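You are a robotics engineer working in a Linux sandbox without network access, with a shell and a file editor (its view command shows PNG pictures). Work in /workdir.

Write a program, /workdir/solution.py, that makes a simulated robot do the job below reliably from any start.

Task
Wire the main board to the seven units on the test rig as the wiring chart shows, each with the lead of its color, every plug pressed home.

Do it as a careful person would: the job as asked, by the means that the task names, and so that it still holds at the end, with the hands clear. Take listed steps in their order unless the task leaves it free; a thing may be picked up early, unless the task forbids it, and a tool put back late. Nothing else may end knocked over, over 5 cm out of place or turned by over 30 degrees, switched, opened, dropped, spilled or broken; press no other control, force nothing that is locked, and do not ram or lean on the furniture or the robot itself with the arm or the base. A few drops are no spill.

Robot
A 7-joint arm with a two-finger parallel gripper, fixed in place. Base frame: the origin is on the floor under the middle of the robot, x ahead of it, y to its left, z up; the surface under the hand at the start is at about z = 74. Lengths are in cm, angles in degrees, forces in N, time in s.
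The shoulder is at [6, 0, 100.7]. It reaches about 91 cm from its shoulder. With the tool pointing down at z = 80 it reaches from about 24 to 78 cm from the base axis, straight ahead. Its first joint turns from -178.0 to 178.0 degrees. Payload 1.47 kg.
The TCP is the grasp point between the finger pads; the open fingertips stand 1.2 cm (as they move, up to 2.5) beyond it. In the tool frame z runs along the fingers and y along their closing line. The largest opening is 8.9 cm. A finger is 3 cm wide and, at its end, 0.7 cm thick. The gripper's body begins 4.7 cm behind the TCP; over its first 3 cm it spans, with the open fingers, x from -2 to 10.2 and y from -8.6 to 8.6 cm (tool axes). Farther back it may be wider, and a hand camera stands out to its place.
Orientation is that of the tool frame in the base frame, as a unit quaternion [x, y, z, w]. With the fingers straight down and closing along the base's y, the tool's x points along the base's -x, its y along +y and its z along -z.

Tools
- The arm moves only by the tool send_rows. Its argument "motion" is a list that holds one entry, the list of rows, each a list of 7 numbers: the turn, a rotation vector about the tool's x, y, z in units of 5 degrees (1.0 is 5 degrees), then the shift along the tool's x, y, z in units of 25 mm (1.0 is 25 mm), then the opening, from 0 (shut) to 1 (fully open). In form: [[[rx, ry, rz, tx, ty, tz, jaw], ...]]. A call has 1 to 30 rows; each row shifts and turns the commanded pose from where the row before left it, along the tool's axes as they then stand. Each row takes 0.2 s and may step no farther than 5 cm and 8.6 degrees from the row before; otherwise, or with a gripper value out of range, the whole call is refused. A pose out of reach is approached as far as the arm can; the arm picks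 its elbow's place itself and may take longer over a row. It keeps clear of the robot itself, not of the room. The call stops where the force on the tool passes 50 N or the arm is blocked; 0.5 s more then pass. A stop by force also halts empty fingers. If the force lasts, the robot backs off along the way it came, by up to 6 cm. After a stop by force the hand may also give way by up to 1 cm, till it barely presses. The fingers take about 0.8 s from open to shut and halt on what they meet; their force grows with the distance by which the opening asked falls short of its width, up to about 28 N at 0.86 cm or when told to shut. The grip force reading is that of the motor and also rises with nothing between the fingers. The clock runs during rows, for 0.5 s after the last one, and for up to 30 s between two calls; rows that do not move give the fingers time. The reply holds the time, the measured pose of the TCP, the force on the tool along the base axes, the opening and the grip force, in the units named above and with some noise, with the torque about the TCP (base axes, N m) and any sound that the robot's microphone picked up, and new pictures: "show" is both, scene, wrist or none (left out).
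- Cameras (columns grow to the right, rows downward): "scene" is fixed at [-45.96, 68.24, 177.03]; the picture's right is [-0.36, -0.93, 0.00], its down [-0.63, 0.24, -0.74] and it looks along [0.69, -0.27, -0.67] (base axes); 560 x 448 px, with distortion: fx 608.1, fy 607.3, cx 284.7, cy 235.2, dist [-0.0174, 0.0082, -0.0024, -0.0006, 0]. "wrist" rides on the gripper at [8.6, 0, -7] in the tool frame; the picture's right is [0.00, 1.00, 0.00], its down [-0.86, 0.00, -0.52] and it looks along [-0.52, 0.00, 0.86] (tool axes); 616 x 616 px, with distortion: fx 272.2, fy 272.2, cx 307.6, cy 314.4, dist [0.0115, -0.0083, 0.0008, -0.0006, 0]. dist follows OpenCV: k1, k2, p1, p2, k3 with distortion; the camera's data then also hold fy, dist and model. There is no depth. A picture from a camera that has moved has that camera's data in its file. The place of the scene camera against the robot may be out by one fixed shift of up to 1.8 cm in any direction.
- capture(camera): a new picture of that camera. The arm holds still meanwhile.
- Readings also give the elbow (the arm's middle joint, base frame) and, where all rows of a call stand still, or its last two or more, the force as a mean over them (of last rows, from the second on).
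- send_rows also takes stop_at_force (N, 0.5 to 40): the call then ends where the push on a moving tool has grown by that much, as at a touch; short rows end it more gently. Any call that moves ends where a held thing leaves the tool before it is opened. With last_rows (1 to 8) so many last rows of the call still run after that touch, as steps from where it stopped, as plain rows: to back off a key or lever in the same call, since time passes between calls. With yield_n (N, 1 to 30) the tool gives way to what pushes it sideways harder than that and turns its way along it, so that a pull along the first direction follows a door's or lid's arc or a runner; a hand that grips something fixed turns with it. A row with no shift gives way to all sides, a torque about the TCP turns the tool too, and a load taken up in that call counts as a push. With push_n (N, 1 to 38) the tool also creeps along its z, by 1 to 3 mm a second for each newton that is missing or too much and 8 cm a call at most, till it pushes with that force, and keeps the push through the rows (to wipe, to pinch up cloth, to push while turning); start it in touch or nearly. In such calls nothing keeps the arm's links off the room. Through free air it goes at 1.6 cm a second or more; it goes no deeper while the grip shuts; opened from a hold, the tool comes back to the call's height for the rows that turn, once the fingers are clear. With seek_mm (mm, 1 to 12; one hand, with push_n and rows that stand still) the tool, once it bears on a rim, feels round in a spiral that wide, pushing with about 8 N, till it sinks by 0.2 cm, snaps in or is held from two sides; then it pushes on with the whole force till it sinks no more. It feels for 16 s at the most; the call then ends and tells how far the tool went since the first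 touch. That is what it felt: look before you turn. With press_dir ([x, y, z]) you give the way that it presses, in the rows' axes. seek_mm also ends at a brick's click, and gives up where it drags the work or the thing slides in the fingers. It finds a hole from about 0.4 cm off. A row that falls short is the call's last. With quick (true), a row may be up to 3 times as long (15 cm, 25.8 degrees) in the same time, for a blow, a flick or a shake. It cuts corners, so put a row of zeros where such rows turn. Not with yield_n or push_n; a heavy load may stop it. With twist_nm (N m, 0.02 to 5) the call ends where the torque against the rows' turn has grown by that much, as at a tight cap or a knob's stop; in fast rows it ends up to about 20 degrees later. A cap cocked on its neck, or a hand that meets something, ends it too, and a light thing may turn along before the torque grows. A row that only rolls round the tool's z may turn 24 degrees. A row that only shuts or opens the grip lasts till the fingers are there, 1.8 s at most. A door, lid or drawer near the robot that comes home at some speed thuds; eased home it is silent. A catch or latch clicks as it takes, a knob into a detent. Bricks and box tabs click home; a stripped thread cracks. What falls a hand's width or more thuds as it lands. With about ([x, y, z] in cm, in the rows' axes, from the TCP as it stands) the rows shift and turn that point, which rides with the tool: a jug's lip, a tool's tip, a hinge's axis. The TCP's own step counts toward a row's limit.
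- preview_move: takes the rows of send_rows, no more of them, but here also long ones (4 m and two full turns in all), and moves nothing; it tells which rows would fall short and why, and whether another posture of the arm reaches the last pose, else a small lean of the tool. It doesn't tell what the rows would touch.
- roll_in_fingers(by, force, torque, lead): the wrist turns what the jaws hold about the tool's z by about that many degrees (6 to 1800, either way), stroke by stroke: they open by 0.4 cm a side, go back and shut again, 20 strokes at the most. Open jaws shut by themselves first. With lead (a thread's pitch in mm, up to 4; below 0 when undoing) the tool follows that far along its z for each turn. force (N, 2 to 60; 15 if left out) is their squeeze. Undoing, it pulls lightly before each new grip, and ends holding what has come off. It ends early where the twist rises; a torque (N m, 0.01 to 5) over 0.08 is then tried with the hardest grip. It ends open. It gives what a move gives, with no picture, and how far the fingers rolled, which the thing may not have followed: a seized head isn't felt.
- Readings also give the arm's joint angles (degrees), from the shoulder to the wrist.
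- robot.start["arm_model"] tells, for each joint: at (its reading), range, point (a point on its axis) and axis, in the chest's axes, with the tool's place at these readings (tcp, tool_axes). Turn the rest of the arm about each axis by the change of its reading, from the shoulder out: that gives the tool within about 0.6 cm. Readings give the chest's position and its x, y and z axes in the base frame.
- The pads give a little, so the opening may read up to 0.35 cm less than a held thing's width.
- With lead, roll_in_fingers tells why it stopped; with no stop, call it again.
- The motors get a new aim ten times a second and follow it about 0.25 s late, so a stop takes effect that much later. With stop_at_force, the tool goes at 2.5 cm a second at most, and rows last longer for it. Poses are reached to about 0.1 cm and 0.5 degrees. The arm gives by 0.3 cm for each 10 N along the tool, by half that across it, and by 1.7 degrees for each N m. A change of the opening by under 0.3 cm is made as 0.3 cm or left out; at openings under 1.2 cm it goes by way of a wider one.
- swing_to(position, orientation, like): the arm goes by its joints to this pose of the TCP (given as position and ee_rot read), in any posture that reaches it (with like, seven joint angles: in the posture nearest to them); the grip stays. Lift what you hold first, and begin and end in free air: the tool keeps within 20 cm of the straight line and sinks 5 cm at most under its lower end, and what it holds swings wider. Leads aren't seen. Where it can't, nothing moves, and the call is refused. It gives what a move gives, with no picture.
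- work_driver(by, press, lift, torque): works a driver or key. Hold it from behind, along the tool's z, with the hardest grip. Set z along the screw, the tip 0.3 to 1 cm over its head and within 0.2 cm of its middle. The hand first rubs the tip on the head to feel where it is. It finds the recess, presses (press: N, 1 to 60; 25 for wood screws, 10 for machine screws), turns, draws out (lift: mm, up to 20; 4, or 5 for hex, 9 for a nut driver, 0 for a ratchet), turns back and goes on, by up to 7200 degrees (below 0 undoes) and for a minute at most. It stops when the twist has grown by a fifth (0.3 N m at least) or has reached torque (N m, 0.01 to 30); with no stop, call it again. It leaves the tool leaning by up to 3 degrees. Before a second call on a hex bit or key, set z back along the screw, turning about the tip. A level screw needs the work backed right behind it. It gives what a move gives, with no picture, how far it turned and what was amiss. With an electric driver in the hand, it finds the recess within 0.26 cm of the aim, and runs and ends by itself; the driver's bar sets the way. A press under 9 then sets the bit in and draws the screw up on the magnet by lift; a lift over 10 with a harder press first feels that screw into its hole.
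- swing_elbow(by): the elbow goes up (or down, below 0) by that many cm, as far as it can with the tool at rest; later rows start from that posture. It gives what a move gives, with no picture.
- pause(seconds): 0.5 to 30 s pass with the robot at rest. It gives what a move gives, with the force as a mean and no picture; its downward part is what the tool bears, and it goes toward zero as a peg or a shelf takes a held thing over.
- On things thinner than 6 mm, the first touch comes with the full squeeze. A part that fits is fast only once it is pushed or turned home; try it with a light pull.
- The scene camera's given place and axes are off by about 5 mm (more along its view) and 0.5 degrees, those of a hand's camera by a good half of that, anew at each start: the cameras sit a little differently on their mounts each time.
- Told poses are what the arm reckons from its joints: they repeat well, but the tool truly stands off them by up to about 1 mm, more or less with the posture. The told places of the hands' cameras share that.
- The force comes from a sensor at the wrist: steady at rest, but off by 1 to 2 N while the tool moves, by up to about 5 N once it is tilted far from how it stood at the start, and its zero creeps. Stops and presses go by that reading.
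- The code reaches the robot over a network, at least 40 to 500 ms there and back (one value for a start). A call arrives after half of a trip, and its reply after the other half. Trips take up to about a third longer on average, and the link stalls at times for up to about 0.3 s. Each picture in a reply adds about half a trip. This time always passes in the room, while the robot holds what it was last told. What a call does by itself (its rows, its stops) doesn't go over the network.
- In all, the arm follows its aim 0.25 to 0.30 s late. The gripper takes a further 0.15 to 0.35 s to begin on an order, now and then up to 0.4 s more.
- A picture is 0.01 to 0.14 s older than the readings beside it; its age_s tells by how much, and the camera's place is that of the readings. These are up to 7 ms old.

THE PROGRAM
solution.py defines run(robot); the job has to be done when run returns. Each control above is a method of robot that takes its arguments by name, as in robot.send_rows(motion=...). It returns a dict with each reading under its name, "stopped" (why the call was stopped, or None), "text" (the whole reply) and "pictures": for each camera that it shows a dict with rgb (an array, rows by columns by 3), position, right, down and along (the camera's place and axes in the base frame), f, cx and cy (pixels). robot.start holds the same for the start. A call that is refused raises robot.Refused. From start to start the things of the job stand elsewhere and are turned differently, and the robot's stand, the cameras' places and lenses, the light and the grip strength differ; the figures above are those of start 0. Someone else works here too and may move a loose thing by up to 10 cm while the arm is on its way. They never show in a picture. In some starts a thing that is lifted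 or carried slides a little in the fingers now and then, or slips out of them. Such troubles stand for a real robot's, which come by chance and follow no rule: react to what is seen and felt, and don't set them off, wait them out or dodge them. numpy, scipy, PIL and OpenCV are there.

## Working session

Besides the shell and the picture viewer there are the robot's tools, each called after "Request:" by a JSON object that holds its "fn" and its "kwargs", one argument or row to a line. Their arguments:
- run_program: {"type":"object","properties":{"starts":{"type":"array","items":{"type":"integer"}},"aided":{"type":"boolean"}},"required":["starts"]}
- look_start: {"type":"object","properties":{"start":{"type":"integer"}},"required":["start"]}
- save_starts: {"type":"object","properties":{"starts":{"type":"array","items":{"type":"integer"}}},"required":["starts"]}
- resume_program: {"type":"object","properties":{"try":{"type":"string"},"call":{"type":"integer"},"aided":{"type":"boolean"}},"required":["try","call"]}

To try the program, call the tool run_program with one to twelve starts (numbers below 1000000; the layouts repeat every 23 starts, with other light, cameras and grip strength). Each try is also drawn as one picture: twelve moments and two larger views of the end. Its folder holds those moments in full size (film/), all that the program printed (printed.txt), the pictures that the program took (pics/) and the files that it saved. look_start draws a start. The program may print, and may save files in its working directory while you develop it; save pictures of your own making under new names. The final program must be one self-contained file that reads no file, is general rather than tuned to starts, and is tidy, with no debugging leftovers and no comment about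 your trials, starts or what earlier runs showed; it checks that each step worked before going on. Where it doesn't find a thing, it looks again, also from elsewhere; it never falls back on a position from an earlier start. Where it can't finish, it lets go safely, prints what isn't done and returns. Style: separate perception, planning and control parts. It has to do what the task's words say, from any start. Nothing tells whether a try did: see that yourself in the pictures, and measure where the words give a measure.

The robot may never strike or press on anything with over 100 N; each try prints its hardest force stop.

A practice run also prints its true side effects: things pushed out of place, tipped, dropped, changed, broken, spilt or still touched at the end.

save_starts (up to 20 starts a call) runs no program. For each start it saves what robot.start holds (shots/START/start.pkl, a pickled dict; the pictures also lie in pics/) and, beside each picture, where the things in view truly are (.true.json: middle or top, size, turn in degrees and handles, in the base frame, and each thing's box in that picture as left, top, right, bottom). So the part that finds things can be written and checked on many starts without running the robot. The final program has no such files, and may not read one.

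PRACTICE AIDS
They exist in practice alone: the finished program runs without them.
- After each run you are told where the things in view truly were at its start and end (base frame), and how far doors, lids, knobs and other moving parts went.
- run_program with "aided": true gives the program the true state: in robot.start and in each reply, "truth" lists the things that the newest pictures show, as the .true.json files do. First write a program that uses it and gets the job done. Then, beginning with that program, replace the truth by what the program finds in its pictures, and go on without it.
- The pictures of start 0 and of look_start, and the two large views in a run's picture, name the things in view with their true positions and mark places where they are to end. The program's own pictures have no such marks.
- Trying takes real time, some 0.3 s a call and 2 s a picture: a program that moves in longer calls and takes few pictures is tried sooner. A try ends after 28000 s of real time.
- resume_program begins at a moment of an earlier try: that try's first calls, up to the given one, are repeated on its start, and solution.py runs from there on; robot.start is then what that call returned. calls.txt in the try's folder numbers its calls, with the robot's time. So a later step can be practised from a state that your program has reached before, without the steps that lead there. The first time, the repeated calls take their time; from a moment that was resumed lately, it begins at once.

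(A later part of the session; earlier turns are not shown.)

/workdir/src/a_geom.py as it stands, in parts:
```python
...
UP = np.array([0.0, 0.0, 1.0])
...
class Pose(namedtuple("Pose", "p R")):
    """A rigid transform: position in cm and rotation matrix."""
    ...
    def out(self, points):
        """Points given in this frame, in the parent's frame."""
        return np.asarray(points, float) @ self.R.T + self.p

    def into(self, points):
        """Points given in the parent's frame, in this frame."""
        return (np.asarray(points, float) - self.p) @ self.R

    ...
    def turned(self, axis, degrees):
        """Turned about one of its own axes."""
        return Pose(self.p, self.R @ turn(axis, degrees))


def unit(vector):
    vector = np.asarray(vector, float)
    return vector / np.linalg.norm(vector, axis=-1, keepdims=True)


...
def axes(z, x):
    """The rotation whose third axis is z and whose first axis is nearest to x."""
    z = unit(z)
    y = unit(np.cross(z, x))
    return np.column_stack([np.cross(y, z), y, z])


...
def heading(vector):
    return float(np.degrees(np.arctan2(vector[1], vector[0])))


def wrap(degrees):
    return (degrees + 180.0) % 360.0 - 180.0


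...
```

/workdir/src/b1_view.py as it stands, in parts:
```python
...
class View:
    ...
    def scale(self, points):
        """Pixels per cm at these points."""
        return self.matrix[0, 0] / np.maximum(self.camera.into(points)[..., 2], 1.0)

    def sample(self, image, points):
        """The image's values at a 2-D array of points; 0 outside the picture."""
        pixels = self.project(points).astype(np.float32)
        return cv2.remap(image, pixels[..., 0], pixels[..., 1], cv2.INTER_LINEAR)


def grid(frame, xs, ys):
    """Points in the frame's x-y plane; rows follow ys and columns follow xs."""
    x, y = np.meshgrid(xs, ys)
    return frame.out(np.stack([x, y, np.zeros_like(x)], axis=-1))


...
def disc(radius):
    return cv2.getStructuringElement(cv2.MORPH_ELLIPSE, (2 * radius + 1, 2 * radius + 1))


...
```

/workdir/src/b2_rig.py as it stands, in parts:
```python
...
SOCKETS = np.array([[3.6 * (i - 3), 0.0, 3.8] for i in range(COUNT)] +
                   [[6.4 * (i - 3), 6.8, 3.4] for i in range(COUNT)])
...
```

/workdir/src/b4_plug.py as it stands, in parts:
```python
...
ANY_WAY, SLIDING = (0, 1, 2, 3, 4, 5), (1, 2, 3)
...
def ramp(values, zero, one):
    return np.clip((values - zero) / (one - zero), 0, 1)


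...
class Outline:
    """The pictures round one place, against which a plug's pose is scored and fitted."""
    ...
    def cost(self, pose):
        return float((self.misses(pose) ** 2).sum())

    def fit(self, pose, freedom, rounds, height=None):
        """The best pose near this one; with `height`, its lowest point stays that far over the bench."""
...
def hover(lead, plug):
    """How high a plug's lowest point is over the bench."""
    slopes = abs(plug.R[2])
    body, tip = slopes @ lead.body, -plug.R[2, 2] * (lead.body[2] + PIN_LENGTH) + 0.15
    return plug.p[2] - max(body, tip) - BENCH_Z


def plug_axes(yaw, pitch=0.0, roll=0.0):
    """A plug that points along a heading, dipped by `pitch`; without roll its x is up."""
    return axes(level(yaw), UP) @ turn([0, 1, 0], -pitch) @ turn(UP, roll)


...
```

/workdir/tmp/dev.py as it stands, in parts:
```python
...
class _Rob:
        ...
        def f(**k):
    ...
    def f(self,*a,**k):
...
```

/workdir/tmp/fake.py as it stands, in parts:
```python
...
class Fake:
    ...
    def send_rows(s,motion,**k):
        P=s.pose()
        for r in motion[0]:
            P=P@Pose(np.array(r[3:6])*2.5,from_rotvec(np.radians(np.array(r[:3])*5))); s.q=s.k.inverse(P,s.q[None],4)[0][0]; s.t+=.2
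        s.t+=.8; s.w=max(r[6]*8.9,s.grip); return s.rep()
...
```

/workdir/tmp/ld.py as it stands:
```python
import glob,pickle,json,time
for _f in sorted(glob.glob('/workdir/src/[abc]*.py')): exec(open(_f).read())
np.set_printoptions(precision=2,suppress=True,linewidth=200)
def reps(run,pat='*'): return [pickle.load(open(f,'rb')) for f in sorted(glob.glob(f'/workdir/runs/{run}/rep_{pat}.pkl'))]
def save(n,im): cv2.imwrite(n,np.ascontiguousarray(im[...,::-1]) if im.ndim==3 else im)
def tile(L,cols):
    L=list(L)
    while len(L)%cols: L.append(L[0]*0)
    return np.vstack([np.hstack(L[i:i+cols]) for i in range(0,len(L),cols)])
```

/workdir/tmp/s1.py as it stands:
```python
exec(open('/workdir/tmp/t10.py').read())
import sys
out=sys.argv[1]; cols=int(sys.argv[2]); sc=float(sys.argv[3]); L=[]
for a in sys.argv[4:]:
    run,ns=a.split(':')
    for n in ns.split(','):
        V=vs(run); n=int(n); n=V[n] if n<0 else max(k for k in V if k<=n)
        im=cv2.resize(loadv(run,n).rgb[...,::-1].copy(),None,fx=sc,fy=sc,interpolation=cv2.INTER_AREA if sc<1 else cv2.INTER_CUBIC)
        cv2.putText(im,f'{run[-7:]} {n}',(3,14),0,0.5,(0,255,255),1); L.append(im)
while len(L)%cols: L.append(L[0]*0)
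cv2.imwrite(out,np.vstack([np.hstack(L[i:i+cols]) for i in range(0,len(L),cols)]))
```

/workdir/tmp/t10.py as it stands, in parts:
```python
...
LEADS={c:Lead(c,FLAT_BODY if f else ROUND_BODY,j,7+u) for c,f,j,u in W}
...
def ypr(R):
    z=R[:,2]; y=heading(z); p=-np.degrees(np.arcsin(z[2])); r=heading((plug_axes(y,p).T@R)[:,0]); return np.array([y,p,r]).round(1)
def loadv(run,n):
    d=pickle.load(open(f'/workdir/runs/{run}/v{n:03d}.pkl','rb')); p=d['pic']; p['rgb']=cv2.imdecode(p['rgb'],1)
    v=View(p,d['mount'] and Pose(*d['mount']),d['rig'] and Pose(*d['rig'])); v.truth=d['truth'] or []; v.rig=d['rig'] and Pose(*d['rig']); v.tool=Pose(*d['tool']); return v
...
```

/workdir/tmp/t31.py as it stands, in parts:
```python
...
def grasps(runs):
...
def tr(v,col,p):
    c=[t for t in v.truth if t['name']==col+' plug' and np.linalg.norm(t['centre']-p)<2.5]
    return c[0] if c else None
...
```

View /workdir/tmp/o.png

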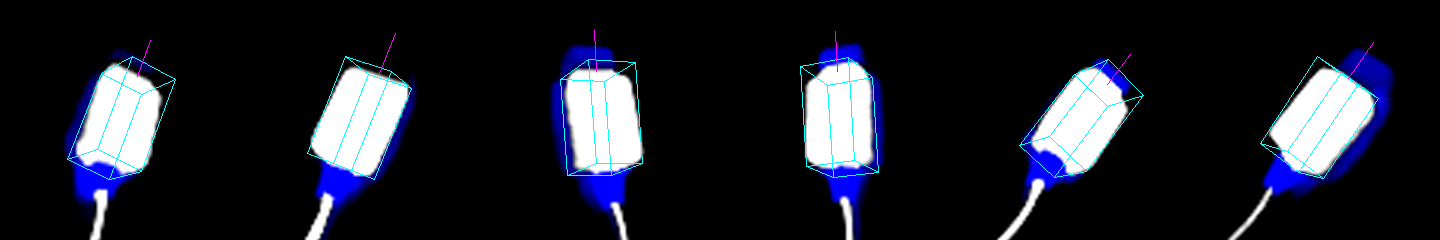

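```bash
cd /workdir; cat > tmp/t34.py <<'E'
NOMAIN=1
exec(open('/workdir/tmp/t31.py').read())
import sys
MODE=[0,0.35,1.0]
_init=Outline.__init__
def coverage(rgb,like,plain,pitch):
    rgb=rgb**MODE[2]
    inner=cv2.erode((like>0.8).astype(np.uint8),disc(max(1,int(0.2/pitch))))>0
    if inner.sum()<3: return like
    own,bench=np.median(rgb[inner],axis=0),np.median(rgb[like<0.2],axis=0)
    a,b=np.moveaxis(np.maximum(rgb@np.linalg.pinv([own,bench]),0),2,0)
    pur=a/(a+b+0.03)
    if MODE[0]==1: al=ramp(pur,MODE[1]-0.2,MODE[1]+0.2)
    else:
        loc=cv2.dilate(a.astype(np.float32),disc(max(1,round(0.2/pitch))))
        al=ramp(np.maximum(pur,a/np.maximum(loc,0.4)),MODE[1]-0.25,MODE[1]+0.25)
    near=cv2.dilate(like,disc(max(1,round(0.45/pitch))))
    return like+plain*(al*near-like)
def init(self,views,lead,centre,pitch):
    self.lead, self.pitch = lead, pitch
    steps = np.arange(-2.7, 2.71, pitch); parts = []; self.imgs=[]
    for view in views:
        points = grid(Pose(centre, axes(centre - view.camera.p, view.camera.R[:, 0])), steps, steps)
        blur = 0.5 * pitch * view.scale(centre)
        layers = view.sample(cv2.GaussianBlur(view.layers(lead.colour), (0, 0), blur), points)
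        if MODE[0] and pitch<0.1 and (lead.colour!='white'):
            layers[...,0]=coverage(view.sample(cv2.GaussianBlur(view.rgb.astype(np.float32)/255,(0,0),blur),points),layers[...,0].copy(),layers[...,3],pitch)
        self.imgs.append(layers[...,0]); layers=layers.reshape(-1,4)
        rays = unit(points.reshape(-1, 3) - view.camera.p)
        soft = np.hypot(0.7 * pitch, 0.8 / view.scale(centre))
        parts.append(np.column_stack([layers, rays, np.tile(np.r_[view.camera.p, soft], (len(rays), 1))]))
    table = np.vstack(parts); table = table[table[:, 2] > 0.99].T.astype(np.float32)
    self.colour, self.dark, _, self.plain = table[:4]
    self.rays, self.origins, self.soft = table[4:7], table[7:10], table[10]
Outline.__init__=init
C=[]
for run,(n,col,p,a),I,V,l in grasps(['013_start0','013_start1','013_start3','013_start11']):
    views=[loadv(run,k) for k in I]; rig=views[0].rig; P=rig@Pose(p,plug_axes(*a)); t=tr(views[1],col,P.p)
    C.append((run,n,col,views,P,t,a))
if __name__=='__main__':
  for mode in ([0,0,1],[1,.35,1],[1,.25,1],[2,.5,1],[2,.4,1],[1,.25,2.2],[2,.45,2.2]):
    MODE[:]=mode; sw={}; dp=[]; gm=[]
    for run,n,col,views,P,t,a in C:
        lead=LEADS[col]; o=Outline(views,lead,P.p,0.09)
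        if hover(lead,P)>.5 or col=='white': continue
        fl=abs(a[1])<5 and p[2]<1.2
        if fl:
            best=[]
            for s in np.arange(-.2,.15,.04):
                o.lead=lead._replace(body=lead.body+s); Q=o.fit(Pose(np.r_[P.p[:2],74+lead.body[0]],plug_axes(heading(P.R[:,2]))),SLIDING,3); best.append((o.cost(Q),s))
            sw.setdefault(col,[]).append(min(best)[1]); o.lead=lead
        Q=min((o.fit(P.turned(UP,r),ANY_WAY,8,0.0) for r in (0,45,90,135)),key=o.cost)
        if t and abs(90-t['tilt']-a[1])<20: dp.append((90-t['tilt']-ypr(Q.R)[1],abs(90-t['tilt'])>3))
        if col=='green': gm.append(int(abs(wrap(2*ypr(Q.R)[2]))/2))
    dp=np.array(dp)
    print(mode,{k:(round(np.mean(v),2),round(np.std(v),2)) for k,v in sw.items()},'\n   flat',dp[dp[:,1]==0,0].mean().round(1),dp[dp[:,1]==0,0].std().round(1),'reared',dp[dp[:,1]==1,0].mean().round(1),dp[dp[:,1]==1,0].std().round(1),abs(dp[:,0]).max().round(),gm)
E
time python tmp/t34.py 2>&1 | sed 's/np.float64//g'
```

```text
[0, 0, 1] {} 
   flat 0.8 1.8 reared 0.4 2.3 6.0 [17, 11, 84, 4, 75, 0, 4, 81, 88, 84, 80, 89, 83, 81, 88, 84, 79, 1, 6]
[1, 0.35, 1] {} 
   flat 0.9 2.0 reared 2.6 2.5 11.0 [0, 2, 5, 0, 76, 2, 1, 13, 6, 5, 16, 4, 9, 13, 4, 7, 9, 0, 3]
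[1, 0.25, 1] {} 
   flat 1.4 2.1 reared 6.4 5.8 28.0 [2, 5, 7, 2, 65, 0, 7, 15, 5, 5, 17, 4, 8, 16, 4, 8, 18, 0, 6]
[2, 0.5, 1] {} 
   flat 0.8 2.0 reared 1.2 1.9 6.0 [0, 2, 2, 1, 76, 3, 3, 6, 7, 4, 9, 5, 10, 1, 5, 10, 8, 1, 1]
[2, 0.4, 1] {} 
   flat 0.7 2.2 reared 2.6 2.0 8.0 [0, 2, 5, 0, 76, 2, 1, 11, 6, 5, 15, 4, 9, 16, 4, 7, 8, 1, 2]
[1, 0.25, 2.2] {} 
   flat 2.1 1.9 reared 3.4 2.2 9.0 [2, 9, 8, 3, 63, 1, 5, 19, 5, 7, 18, 5, 9, 17, 4, 9, 19, 0, 6]
[2, 0.45, 2.2] {} 
   flat 1.2 2.2 reared 0.3 2.2 8.0 [8, 7, 6, 2, 75, 0, 1, 28, 7, 7, 9, 6, 10, 17, 5, 5, 10, 1, 3]
real	1m7.538s
user	1m16.054s
sys	0m2.018s
```

```bash
cd /workdir; cat > tmp/t35.py <<'E'
exec(open('/workdir/tmp/ld.py').read())
import sys
def hist(run):
    last={}; out=[]
    for n in sorted(int(f.split('/v')[-1][:-4]) for f in glob.glob(f'/workdir/runs/{run}/v*.pkl')):
        d=pickle.load(open(f'/workdir/runs/{run}/v{n:03d}.pkl','rb'))
        if not d['rig']: continue
        rig=Pose(*d['rig'])
        for t in d['truth'] or []:
            if t['name'].endswith('plug'):
                p=rig.into(t['centre']); k=np.argmin(np.linalg.norm(SOCKETS+1.2*UP-p,axis=1))
                if np.linalg.norm(SOCKETS[k]+1.2*UP-p)<0.8:
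                    s=(t['centre'][2],t['tilt'])
                    if last.get(k)!=s: out.append(f"{n}:{t['name'][:3]}{'JU'[k//7]} {s[0]}/{s[1]}"); last[k]=s
    print(run,' '.join(out))
for r in sys.argv[1:]: hist(r)
E
python tmp/t35.py 013_start0 013_start1 013_start3 013_start11; grep -n "==\|press" runs/013_start11/log.txt | cut -c1-150 | sed -n 8,40p
```

```text
013_start0 56:purJ 79.0/3 67:purJ 79.0/2 84:purU 78.6/3 139:whiJ 79.0/2 149:purU 78.6/2 156:whiJ 79.0/1 156:purJ 79.1/3 187:whiU 78.6/3 224:whiU 78.6/2 245:purJ 79.1/8 259:purU 78.6/1 259:purJ 79.1/3 365:whiU 78.6/1 387:purJ 79.1/4 404:bluJ 79.0/1 417:whiU 78.6/3 422:whiJ 79.0/2 426:whiU 78.6/2 428:whiU 78.6/3 435:whiJ 79.0/3 435:purJ 79.1/13 447:whiJ 79.2/7 447:purJ 79.2/6 505:redJ 79.0/3 505:whiJ 79.2/6 505:purU 78.6/2 609:redJ 79.0/2 649:whiJ 79.2/4 649:purJ 79.2/5 676:whiJ 79.2/1 696:whiJ 79.2/6 696:yelJ 79.0/3 696:purJ 79.3/7 707:yelJ 79.0/2 726:whiJ 79.2/5 726:yelJ 79.0/0 726:yelU 78.6/4 726:purU 78.6/1 759:yelJ 79.0/2 759:purU 78.7/5 822:whiJ 79.2/4 822:purU 78.7/4 897:whiJ 79.2/3 962:redJ 79.0/4 962:whiJ 79.2/2 962:purU 78.7/3 976:redJ 79.0/2 995:redU 78.6/2
013_start1 52:purJ 79.0/5 63:purJ 79.1/3 79:purU 78.6/1 79:purJ 79.1/2 110:whiJ 79.0/2 121:whiJ 79.0/1 165:whiJ 79.0/0 177:purJ 79.1/1 258:whiJ 79.0/4 269:whiJ 79.0/3 287:whiU 78.6/1 383:bluJ 79.0/4 394:bluJ 79.0/2 419:bluJ 79.0/1 419:bluU 78.9/1 545:yelJ 79.0/1 620:yelJ 79.0/2 631:yelJ 79.0/1 649:whiU 78.6/2 649:yelU 78.6/3 680:redJ 79.0/3 680:bluU 78.9/3 692:whiJ 79.0/2 710:redU 78.6/1
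013_start3 55:whiJ 79.0/3 166:whiJ 79.0/2 205:whiU 78.6/2 231:whiU 78.6/1 231:whiJ 79.0/1 339:whiU 78.6/2 339:whiJ 79.0/0 397:whiJ 79.0/1 397:yelJ 79.0/2 427:yelJ 79.0/1 427:yelU 78.6/3 458:bluJ 79.0/3 465:whiJ 79.0/2 470:bluJ 79.0/1 470:whiJ 79.0/0 488:bluU 78.6/1 525:purJ 79.0/3 536:purJ 79.0/2 555:yelJ 79.0/0 555:purU 78.8/7 555:purJ 79.0/1 591:redJ 79.0/3 591:bluJ 79.1/4 591:purU 78.8/8 591:purJ 79.0/2 603:redJ 79.0/1 603:purU 78.8/7 640:bluJ 79.1/3 653:redJ 79.0/3 671:redU 78.6/1 671:redJ 79.0/2 671:bluU 78.6/0 706:yelJ 79.0/1 714:purU 78.8/8 716:yelJ 79.0/7 721:yelJ 79.1/4 721:purU 78.8/7
013_start11 52:purJ 79.0/1 95:purU 78.6/2 95:purJ 79.0/0 154:whiJ 79.0/5 161:whiJ 79.0/4 165:whiJ 79.0/3 184:whiJ 79.1/2 184:whiU 78.6/2 217:bluJ 79.0/1 217:purJ 79.0/1 219:whiU 78.6/1 222:whiJ 79.0/3 224:whiJ 79.0/4 229:whiJ 79.1/8 253:bluU 78.6/3 426:whiJ 79.1/9 426:whiU 78.6/0 426:yelJ 79.0/4 433:whiJ 79.2/9 438:yelJ 79.0/2 473:whiJ 79.2/8 473:whiU 78.6/1 473:yelJ 79.0/1 480:bluJ 79.0/3 485:bluJ 79.1/3 503:yelU 78.7/1 503:yelJ 79.0/3 568:redJ 79.0/0 568:bluU 78.6/2 600:redU 78.6/3
25:[119 187s] == connect_board white
29:[149 238s]    press 0.75/1 0.60/4 0.51/6 0.49/10 0.47/15 0.30/15 0.25/19 -0.14/16snap
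31:[151 242s] == connect_unit white
35:[178 281s]    press 0.87/0 0.72/2 0.60/5 0.48/8 0.42/10 0.36/13 0.29/16 -0.15/13snap
37:[180 284s] == connect_board blue
41:[211 333s]    press 0.88/1 0.71/4 0.61/7 0.51/8 0.39/11 0.34/14 -0.06/12snap
43:[213 336s] == connect_unit blue
47:[247 383s]    press 0.87/1 0.75/3 0.64/5 0.52/8 0.47/11 0.42/14 0.38/17 0.33/19 0.29/22 0.25/25 0.20/27 0.10/30 -0.69/22snap
50:[253 391s] == connect_board green
54:[282 438s]    press 0.85/1 0.76/3 0.63/5 0.59/8 0.47/10 0.45/13 0.40/16 -0.03/15snap
56:[284 441s] == connect_unit green
60:[319 491s]    press 0.93/-0 0.83/3 0.83/6 0.61/7 0.61/9 0.60/12 0.59/16 0.58/18 0.48/19 0.43/22 0.35/25 0.28/27 0.16/27 -0.37/24snap
63:[323 497s] == connect_board orange
68:[352 541s]    press 0.94/0 0.85/3 0.67/5 0.51/7 0.47/10 0.40/12 0.36/14 -0.04/12snap
70:[354 544s] == connect_unit orange
74:[385 588s]    press 0.87/0 0.74/3 0.58/5 0.52/6 0.38/8 0.32/11 0.27/13 0.22/16 -0.17/13snap
77:[390 596s] == connect_board yellow
81:[421 643s]    press 0.92/1 0.79/3 0.68/6 0.52/8 0.46/11 0.41/14 0.35/18 -0.01/15snap
83:[423 646s] == connect_unit yellow
87:[459 696s]    press 1.20/0 1.12/4 1.11/6 1.10/11 1.07/13 1.04/16 0.98/18 0.95/21 0.93/23 0.91/25 0.89/27 0.81/29 0.43/28 0.22/28 -0.33/24 -0.33/30
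89:[466 706s] SETBACK press_home the plug did not go home w 1.4 q [ -59.   45.   54.  110.  -59.   33. -152.]
90:[471 716s] == connect_unit yellow
94:[498 753s]    press 0.90/1 0.81/4 0.68/7 0.55/9 0.50/11 0.43/14 0.39/17 0.09/15snap
97:[503 760s] == connect_board red
101:[511 770s] == connect_board red
105:[525 788s] == lay_out red
109:[535 809s] == connect_board red
113:[562 852s]    press 1.04/0 0.86/3 0.73/5 0.65/9 0.47/10 0.41/12 0.36/15 -0.05/12snap
115:[564 855s] == connect_unit red
119:[594 896s]    press 0.90/1 0.90/5 0.66/5 0.63/7 0.47/10 0.43/12 0.36/14 -0.06/12snap
```

```bash
cd /workdir; cat src/b2_rig.py; python tmp/s1.py tmp/o.png 2 1.5 013_start11:-4,-1 013_start0:-4,-2
```

```text
# ---------------------------------------------------------------- perception: the rig

# The rig's frame: origin on the bench under J4, x along the row toward J7, y toward the units.
# The board's sockets come first, from J1 on; then the units' sockets, in the same direction.
COUNT = 7
SOCKETS = np.array([[3.6 * (i - 3), 0.0, 3.8] for i in range(COUNT)] +
                   [[6.4 * (i - 3), 6.8, 3.4] for i in range(COUNT)])
PATCH_PITCH = 0.05


def grey(view):
    return view.rgb.astype(np.float32).mean(axis=2)


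def peak(scores):
    """The column and row of the highest score, to a fraction of a pixel, and that score."""
    _, best, _, (col, row) = cv2.minMaxLoc(scores)
    place = np.array([col, row], float)
    if 0 < col < scores.shape[1] - 1 and 0 < row < scores.shape[0] - 1:
        for axis, (a, b) in enumerate((scores[row, [col - 1, col + 1]], scores[[row - 1, row + 1], col])):
            place[axis] += 0.5 * (a - b) / min(a - 2 * best + b, -1e-9)
    return place, best


def align_row(view, rig):
    """The rig's frame, refined by the row of white sockets, and how well they match."""
    pitch, reach = 0.1, 4.0
    xs, ys = np.arange(-13.2, 13.25, pitch), np.arange(-1.8, 1.85, pitch)
    x, y = np.meshgrid((xs + 1.8) % 3.6 - 1.8, ys)
    pattern = (np.maximum(abs(x), abs(y)) < 1.25) & (np.hypot(x, y) > 0.4) & (abs(xs) < 12.2)
    whiteness = view.rgb.min(axis=2).astype(np.float32)
    found = []
    for angle in np.arange(-7.0, 7.1, 1.0):
        frame = rig @ Pose(UP * SOCKETS[0, 2], turn(UP, angle))
        flat = view.sample(whiteness, grid(frame, np.arange(xs[0] - reach, xs[-1] + reach, pitch),
                                           np.arange(ys[0] - reach, ys[-1] + reach, pitch)))
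        place, score = peak(cv2.matchTemplate(flat, pattern.astype(np.float32), cv2.TM_CCOEFF_NORMED))
        found.append((Pose(frame.out(np.r_[place * pitch - reach, -SOCKETS[0, 2]]), frame.R), score))
    return max(found, key=lambda item: item[1])


def mouth_pattern(on_board, slot):
    """What a socket's mouth looks like: dark in white on the board, a bright rim in black at a unit."""
    x, y = np.meshgrid(*[np.arange(-0.95, 0.96, PATCH_PITCH)] * 2)
    beyond = np.maximum(abs(x) - 0.33, abs(y) - 0.72) if slot else np.hypot(x, y) - 0.34
    pattern = beyond > 0 if on_board else np.where(beyond > 0.06, 0.35, np.where(beyond > -0.03, 1.0, 0.0))
    return cv2.GaussianBlur(pattern.astype(np.float32), (0, 0), 1.2)


def spot_mouths(view, rig, reach):
    """For each socket mouth seen near its expected place: its number, its pixel and whether it is a slot."""
    image, spots = grey(view), []
    steps = np.arange(-0.95 - reach, 0.96 + reach, PATCH_PITCH)
    for index, place in enumerate(SOCKETS):
        frame = rig @ Pose(place, np.eye(3))
        if view.scale(frame.p) < 9:
            continue
        patch = view.sample(image, grid(frame, steps, steps))
        matches = [peak(cv2.matchTemplate(patch, mouth_pattern(index < COUNT, slot), cv2.TM_CCOEFF_NORMED))
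                   for slot in (False, True)]
        slot = bool(matches[1][1] > matches[0][1])
        shift, score = matches[slot]
        if score > (0.8 if index < COUNT else 0.55):
            spots.append((index, view.project(frame.out(np.r_[shift * PATCH_PITCH - reach, 0])), slot))
    return spots


def calibrate(views, rig):
    """The rig's frame and the hand camera's mounting error from views in different wrist poses.

    Also returns each socket's balance of votes for being a slot, and how many views agree with the result."""
    def unpack(x):
        return rig @ Pose(x[:3], turn(UP, x[3])), Pose(x[4:7], from_rotvec(np.radians(x[7:10])))

    def misses(x):
        frame, mount = unpack(x)
        return [view.project(frame.out(SOCKETS[index]), view.told @ mount) - pixel for view, index, pixel, _ in spots]

    def residuals(x):
        return np.r_[np.ravel(misses(x)), x[4:7] / 0.3, x[7:10] / 0.3]

    x = np.zeros(10)
    for reach in (0.9, 0.5):
        frame, mount = unpack(x)
        for view in views:
            view.camera = view.told @ mount
        spots = [(view, *spot) for view in views for spot in spot_mouths(view, frame, reach)]
        x = least_squares(residuals, x, loss="soft_l1", f_scale=0.7).x
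    frame, mount = unpack(x)
    good = [spot for spot, miss in zip(spots, misses(x)) if np.linalg.norm(miss) < 2.5]
    slots = [sum(1 if slot else -1 for _, index, _, slot in good if index == i) for i in range(len(SOCKETS))]
    for view in views:
        view.camera = view.told @ mount
    return frame, mount, slots, sum(sum(spot[0] is view for spot in good) >= 5 for view in views)
```

View /workdir/tmp/o.png

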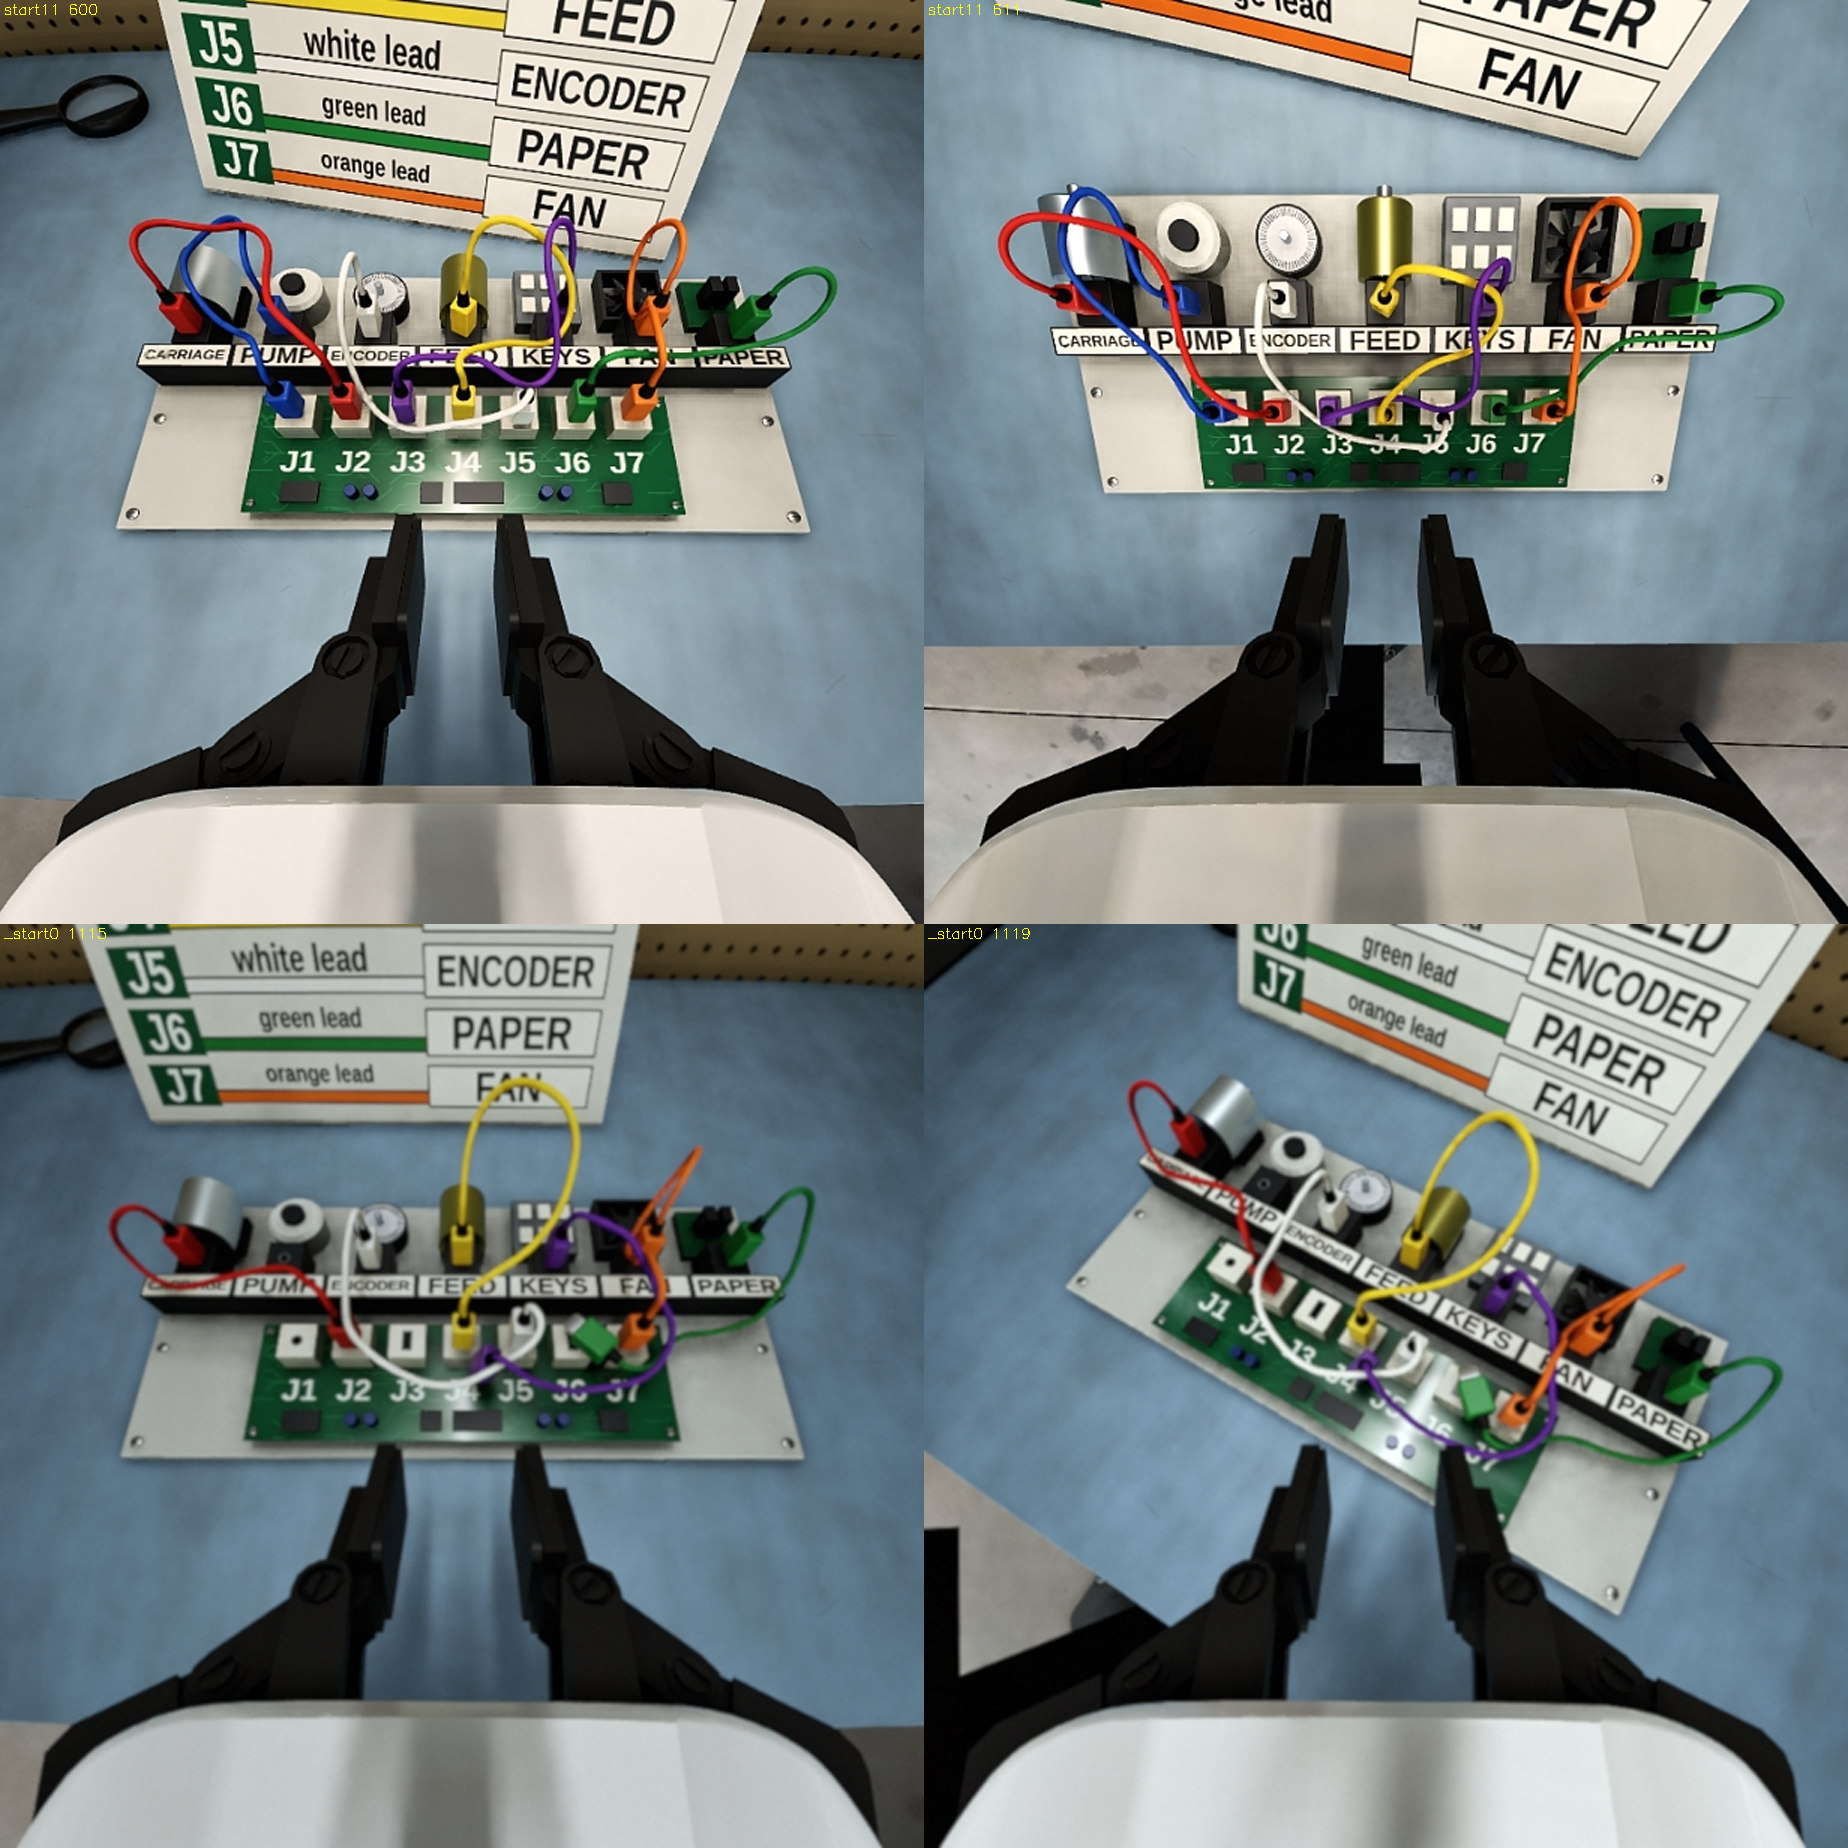

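```bash
cd /workdir; cat > solution.py <<'E'
import numpy as np
def run(robot):
    def show(t,r): print('--',t,{k:v for k,v in r.items() if k not in('pictures','truth','chest axes','chest position','text')},'\nTEXT',r['text'][:500])
    show('ok',robot.preview_move(motion=[[[0,0,0,0,0,2,1],[0,0,6,4,0,0,1]]]))
    show('far',robot.preview_move(motion=[[[0,0,0,0,0,2,1],[0,0,0,-30,0,0,1],[0,0,0,30,0,0,1]]]))
    show('roll',robot.preview_move(motion=[[[0,0,0,0,0,1,1],[0,0,-30,0,0,0,1],[0,0,-30,0,0,0,1],[0,0,-30,0,0,0,1]]]))
    show('short',robot.send_rows(motion=[[[0,0,0,1.8,0,0,1]]*12+[[0,0,0,-1.8,0,0,1]]*3]))
    show('still',robot.send_rows(motion=[[[0,0,0,0,0,0,1]]*3]))
E
```

```text
(no output)
```

Request:
{"fn": "run_program", "kwargs": {
  "starts": [1],
  "aided": true
}}

```text
start 1: the program ran to its end; ended at 4 s after 5 calls; force stops 0; side effects: none; picture: runs/014_start1/film.png
truly, at the start (base frame, cm): red lead middle [49.6, -47.3, 74.3]; red plug middle [35.3, -48.5, 74.7], turned -86.0 degrees; red plug middle [63.9, -46.3, 74.7], turned -86.0 degrees; blue lead middle [51.1, 23.2, 74.3]; blue plug middle [36.9, 24.9, 74.7], turned -97.0 degrees; blue plug middle [65.3, 21.4, 74.7], turned -97.0 degrees; white lead middle [45.7, 14.4, 74.3]; white plug middle [31.4, 15.2, 74.6], turned -94.0 degrees; white plug middle [60.0, 13.3, 74.6], turned -94.0 degrees; yellow lead middle [46.0, -41.7, 74.3]; yellow plug middle [31.7, -42.0, 74.7], turned -89.0 degrees; yellow plug middle [60.3, -41.6, 74.7], turned -89.0 degrees; purple lead middle [50.9, -55.7, 74.3]; purple plug middle [36.7, -54.6, 74.6], turned -95.0 degrees; purple plug middle [65.2, -57.1, 74.6], turned -95.0 degrees; orange lead middle [42.2, 20.7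, 74.3]
truly, at the end (base frame, cm): red lead middle [49.6, -47.3, 74.3]; red plug middle [35.3, -48.5, 74.7], turned -86.0 degrees; red plug middle [63.9, -46.3, 74.7], turned -86.0 degrees; blue lead middle [51.1, 23.2, 74.3]; blue plug middle [36.9, 24.9, 74.7], turned -97.0 degrees; blue plug middle [65.3, 21.4, 74.7], turned -97.0 degrees; white lead middle [45.7, 14.4, 74.3]; white plug middle [31.4, 15.2, 74.6], turned -94.0 degrees; white plug middle [60.0, 13.3, 74.6], turned -94.0 degrees; yellow lead middle [46.0, -41.7, 74.3]; yellow plug middle [31.7, -42.0, 74.7], turned -89.0 degrees; yellow plug middle [60.3, -41.6, 74.7], turned -89.0 degrees; purple lead middle [50.9, -55.7, 74.3]; purple plug middle [36.7, -54.6, 74.6], turned -95.0 degrees; purple plug middle [65.2, -57.1, 74.6], turned -95.0 degrees; orange lead middle [42.2, 20.7, 74.3]
s at the shoulder); short by 42.5 cm and 0.0 degrees; another posture of the arm reaches the last pose)'} 
TEXT would fall short: row 2, 3 (row 2: joint 7 at its end (1 is at the shoulder); short by 42.5 cm and 0.0 degrees; another posture of the arm reaches the last pose)
-- roll {'stopped': None, 'would fall short': "row 2, 3, 4 (row 2: the arm would meet the robot's body; short by 0.0 cm and 91.0 degrees; another posture of the arm reaches the last pose)"} 
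TEXT would fall short: row 2, 3, 4 (row 2: the arm would meet the robot's body; short by 0.0 cm and 91.0 degrees; another posture of the arm reaches the last pose)
-- short {'stopped': None, 'time': 2.8, 'position': [14.19, -7.17, 104.81], 'ee_rot': [0.0, 1.0, -0.001, 0.001], 'ft_force': [0.3, -0.1, 0.0], 'wrist_torque': [0.03, 0.03, 0.0], 'width': 8.88, 'gripper_force': 0.1, 'joint angles': [40.8, -92.2, -17.6, 147.0, -21.5, 123.4, -150.6], 'elbow': [-15.3, -20.5, 104.6], 'out of reach, approached as far as the arm can': "row 7 (row 7: the arm would meet the robot's body; short by 4.5 cm and 0.0 degrees)", "joints allow a turn about the tool's z of": [80.0, 0.0]} 
TEXT time: 2.8
position: [14.19, -7.17, 104.81]
ee_rot: [0.0, 1.0, -0.001, 0.001]
ft_force: [0.3, -0.1, 0.0]
wrist_torque: [0.03, 0.03, 0.0]
width: 8.88
gripper_force: 0.1
joint angles: [40.8, -92.2, -17.6, 147.0, -21.5, 123.4, -150.6]
elbow: [-15.3, -20.5, 104.6]
out of reach, approached as far as the arm can: row 7 (row 7: the arm would meet the robot's body; short by 4.5 cm and 0.0 degrees)
joints allow a turn about the tool's z of: [80.0, 0.0]
chest position: [0.0, 0.01, 100.7]
chest axes: [[1.0,
-- still {'stopped': None, 'time': 4.2, 'position': [14.19, -7.17, 104.81], 'ee_rot': [0.0, 1.0, -0.001, 0.0], 'ft_force': [0.5, 0.0, 0.1], 'mean force': [0.25, -0.06, 0.0], 'wrist_torque': [0.0, 0.07, 0.0], 'width': 8.88, 'gripper_force': 0.0, 'joint angles': [40.9, -92.2, -17.7, 147.0, -21.5, 123.4, -150.7], 'elbow': [-15.21, -20.48, 104.59], "joints allow a turn about the tool's z of": [80.0, 0.0]} 
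TEXT time: 4.2
position: [14.19, -7.17, 104.81]
ee_rot: [0.0, 1.0, -0.001, 0.0]
ft_force: [0.5, 0.0, 0.1]
mean force: [0.25, -0.06, 0.0]
wrist_torque: [0.0, 0.07, 0.0]
width: 8.88
gripper_force: 0.0
joint angles: [40.9, -92.2, -17.7, 147.0, -21.5, 123.4, -150.7]
elbow: [-15.21, -20.48, 104.59]
joints allow a turn about the tool's z of: [80.0, 0.0]
chest position: [0.0, 0.01, 100.7]
chest axes: [[1.0, 0.0, 0.0], [0.0, 1.0, 0.0], [0.0, 0.0, 1.0]]
```

```bash
cd /workdir; head -c 500 runs/014_start1/printed.txt; cat tmp/fake.py; cat src/b3_chart.py | head -30
```

```text
-- ok {'stopped': None, 'every row is in reach': ''} 
TEXT every row is in reach
-- far {'stopped': None, 'would fall short': 'row 2, 3 (row 2: joint 7 at its end (1 is at the shoulder); short by 42.5 cm and 0.0 degrees; another posture of the arm reaches the last pose)'} 
TEXT would fall short: row 2, 3 (row 2: joint 7 at its end (1 is at the shoulder); short by 42.5 cm and 0.0 degrees; another posture of the arm reaches the last pose)
-- roll {'stopped': None, 'would fall short': "row 2, 3, 4 import sys,glob,pickle,json,time
for _f in sorted(glob.glob('/workdir/src/[a-e]*.py')): exec(open(_f).read())
np.set_printoptions(precision=1,suppress=True,linewidth=220)
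W=[('blue',0,0,1),('red',0,1,0),('purple',1,2,4),('yellow',0,3,3),('white',1,4,2),('green',1,5,6),('orange',0,6,5)]
LEADS=[Lead(c,FLAT_BODY if f else ROUND_BODY,j,7+u) for c,f,j,u in W]
class Fake:
    class Refused(Exception): pass
    def __init__(s,st): s.start=st; s.k=Kinematics(st); s.q=np.array(st['joint angles']); s.t=0; s.w=8.9; s.nsw=0; s.maxq4=0
    def pose(s): p,R=s.k.forward(s.q[None])[:2]; return Pose(p[0],R[0])
    def rep(s):
        P=s.pose(); return {'position':P.p,'ee_rot':Rotation.from_matrix(P.R).as_quat(),'joint angles':s.q,'ft_force':[0,0,0],'width':s.w,'stopped':None,'heard':'snap'}
    def send_rows(s,motion,**k):
        P=s.pose()
        for r in motion[0]:
            P=P@Pose(np.array(r[3:6])*2.5,from_rotvec(np.radians(np.array(r[:3])*5))); s.q=s.k.inverse(P,s.q[None],4)[0][0]; s.t+=.2
        s.t+=.8; s.w=max(r[6]*8.9,s.grip); return s.rep()
    def swing_to(s,position,orientation,like):
        s.t+=1.3+np.abs(s.q-like).max()/55; s.q=np.array(like); s.nsw+=1; s.maxq4=max(s.maxq4,like[3]); return s.rep()
def layout(k,rng):
    st=pickle.load(open(f'/workdir/shots/{k}/start.pkl','rb')); v=View(st['pictures']['scene']); rig,_=locate_board(v); ch,sc=locate_chart(v,rig)
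    t=json.load(open(glob.glob(f'/workdir/shots/{k}/pics/*scene*.true.json')[0])); t=t if isinstance(t,list) else t.get('things',t)
    loose={}
    for l in LEADS:
        P=[np.array(x['centre']) for x in t if x['name']==l.colour+' plug']
        if len(P)<2:
            u=-rng.uniform(28,48); v0=rng.uniform(-17,2); P=[rig.out([u,v0,.7]),rig.out([u+rng.normal(0,3),v0+28.4,.7])]
        loose[l.colour]=[Pose(a,plug_axes(heading(a-b)+rng.normal(0,6))) for a,b in (P,P[::-1])]
    return st,rig,ch,loose
def survey(s,*a):
    s.rig=T[1]; furnish(s.room,s.rig); put_chart(s.room,T[2],3.0)
    s.view([0, 3, 3.7], 24, tilt=-12); s.view([0, 22, 13], 36, tilt=-35); [s.view([0, 3, 3.7], 22, side, 25) for side in (0, -90)]
    put_chart(s.room,T[2],.3); s.leads=LEADS
    for c,P in T[3].items(): s.records[c].plugs=[Sighting(p,False) for p in P]
def scan(s,spot):
    s.view([*spot,0],39,tilt=-18)
    for c,P in T[3].items(): s.records[c].plugs=[Sighting(p,False) for p in P]
def inspect(s,lead,place,side,reach):
    way=s.arm.reach_any(stereo_ways(place,side)); s.arm.move(way[1:])
    if lead.board in s.seated:
        r=rng; pitch=r.uniform(0,30); P=Pose(place+[r.normal(0,1.5),r.normal(0,1.5),0],plug_axes(heading(place-s.seated[lead.board].p)+r.normal(0,20),pitch,r.uniform(0,180) if pitch>12 else 90*r.integers(2)))
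        return P.moved(-UP*hover(lead,P))
    P=min(T[3][lead.colour],key=lambda p:np.linalg.norm(p.p-place)); return P.moved(-UP*hover(lead,P))
Bench.survey,Bench.scan,Bench.inspect=survey,scan,inspect
_shut,_carry=Hand.shut,Hand.carry
def shut(s,lead,grip,t): f.grip=grip.width; s.lead=lead; _shut(s,lead,grip,t)
def carry(s,ways):
    e=_carry(s,ways); l=s.lead; grip=s.grip
    if e.p[2]<77: T[3][l.colour]=[e.moved([0,0,-.15]),e.at([0,0,-28]).turned([1,0,0],180).moved([0,0,-.15])]
    out.append(f"{l.colour[:3]}{'B' if l.board in s.bench.seated else 'A' if e.p[2]>77 else 'R'}:{np.degrees(np.arctan2(grip.hold.R[2,2],-grip.hold.R[0,2])):.0f}/{wrap(attitude(s.bench.rig.inverse()@e)[0]):.0f}"); return e
Hand.shut,Hand.carry=shut,carry
follow_plug=lambda v,l,p,w:p
Bench.look=lambda s:None
if __name__=='__main__':
  for k in map(int,sys.argv[1:]):
    rng=np.random.default_rng(k); T=layout(k%12,rng); f=Fake(T[0]); f.grip=0; j=Job(f); t=time.time(); out=[]
    try: j.work()
    except Setback as e: print('!!',e)
    print(k,'seated',len(j.bench.seated),f'sim {f.t:.0f} real {time.time()-t:.0f} swings {f.nsw} q4 {f.maxq4:.0f}',' '.join(out),flush=True)


# ---------------------------------------------------------------- perception: the wiring chart

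# The chart's frame: origin in the middle of its lower edge, x to the right, y up its face.
CHART_ROWS = 24.4 - 3.64 * np.arange(COUNT)


def standardised(image):
    image = image.astype(np.float32) - image.mean()
    return image / (np.linalg.norm(image) + 1e-6)


def chart_pattern(xs, ys):
    """How white the chart is where, leaving aside what its rows say."""
    x, y = np.meshgrid(xs, ys)
    rise = (y[..., None] - CHART_ROWS)
    pattern = np.where((abs(x) < 21) & (y > 0) & (y < 30), 1.0, 0.3)
    for left, right, middle, half, shade in ((-19.7, -14.1, 0, 1.5, 0.25), (-14.1, 5, -0.75, 0.5, 0.3),
                                             (-9, 0, 0.7, 0.6, 0.7), (8, 16.5, 0, 0.9, 0.6)):
        pattern[(x > left) & (x < right) & (abs(rise - middle).min(axis=2) < half)] = shade
    pattern[(abs(x + 0.9) < 18.3) & (abs(y - 28.2) < 1.2)] = 0.55
    return cv2.GaussianBlur(pattern.astype(np.float32), (0, 0), 1.0)


def locate_chart(view, rig):
    """The chart's frame behind the rig, and how well it matches."""
    def frame(x):
        return rig @ Pose(np.r_[x[:2], 0], turn(UP, x[2]) @ turn([1, 0, 0], 60))
```

```bash
cd /workdir; python tmp/s1.py tmp/o.png 3 1 013_start0:365,370,387,404,428,447
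```

```text
(no output)
```

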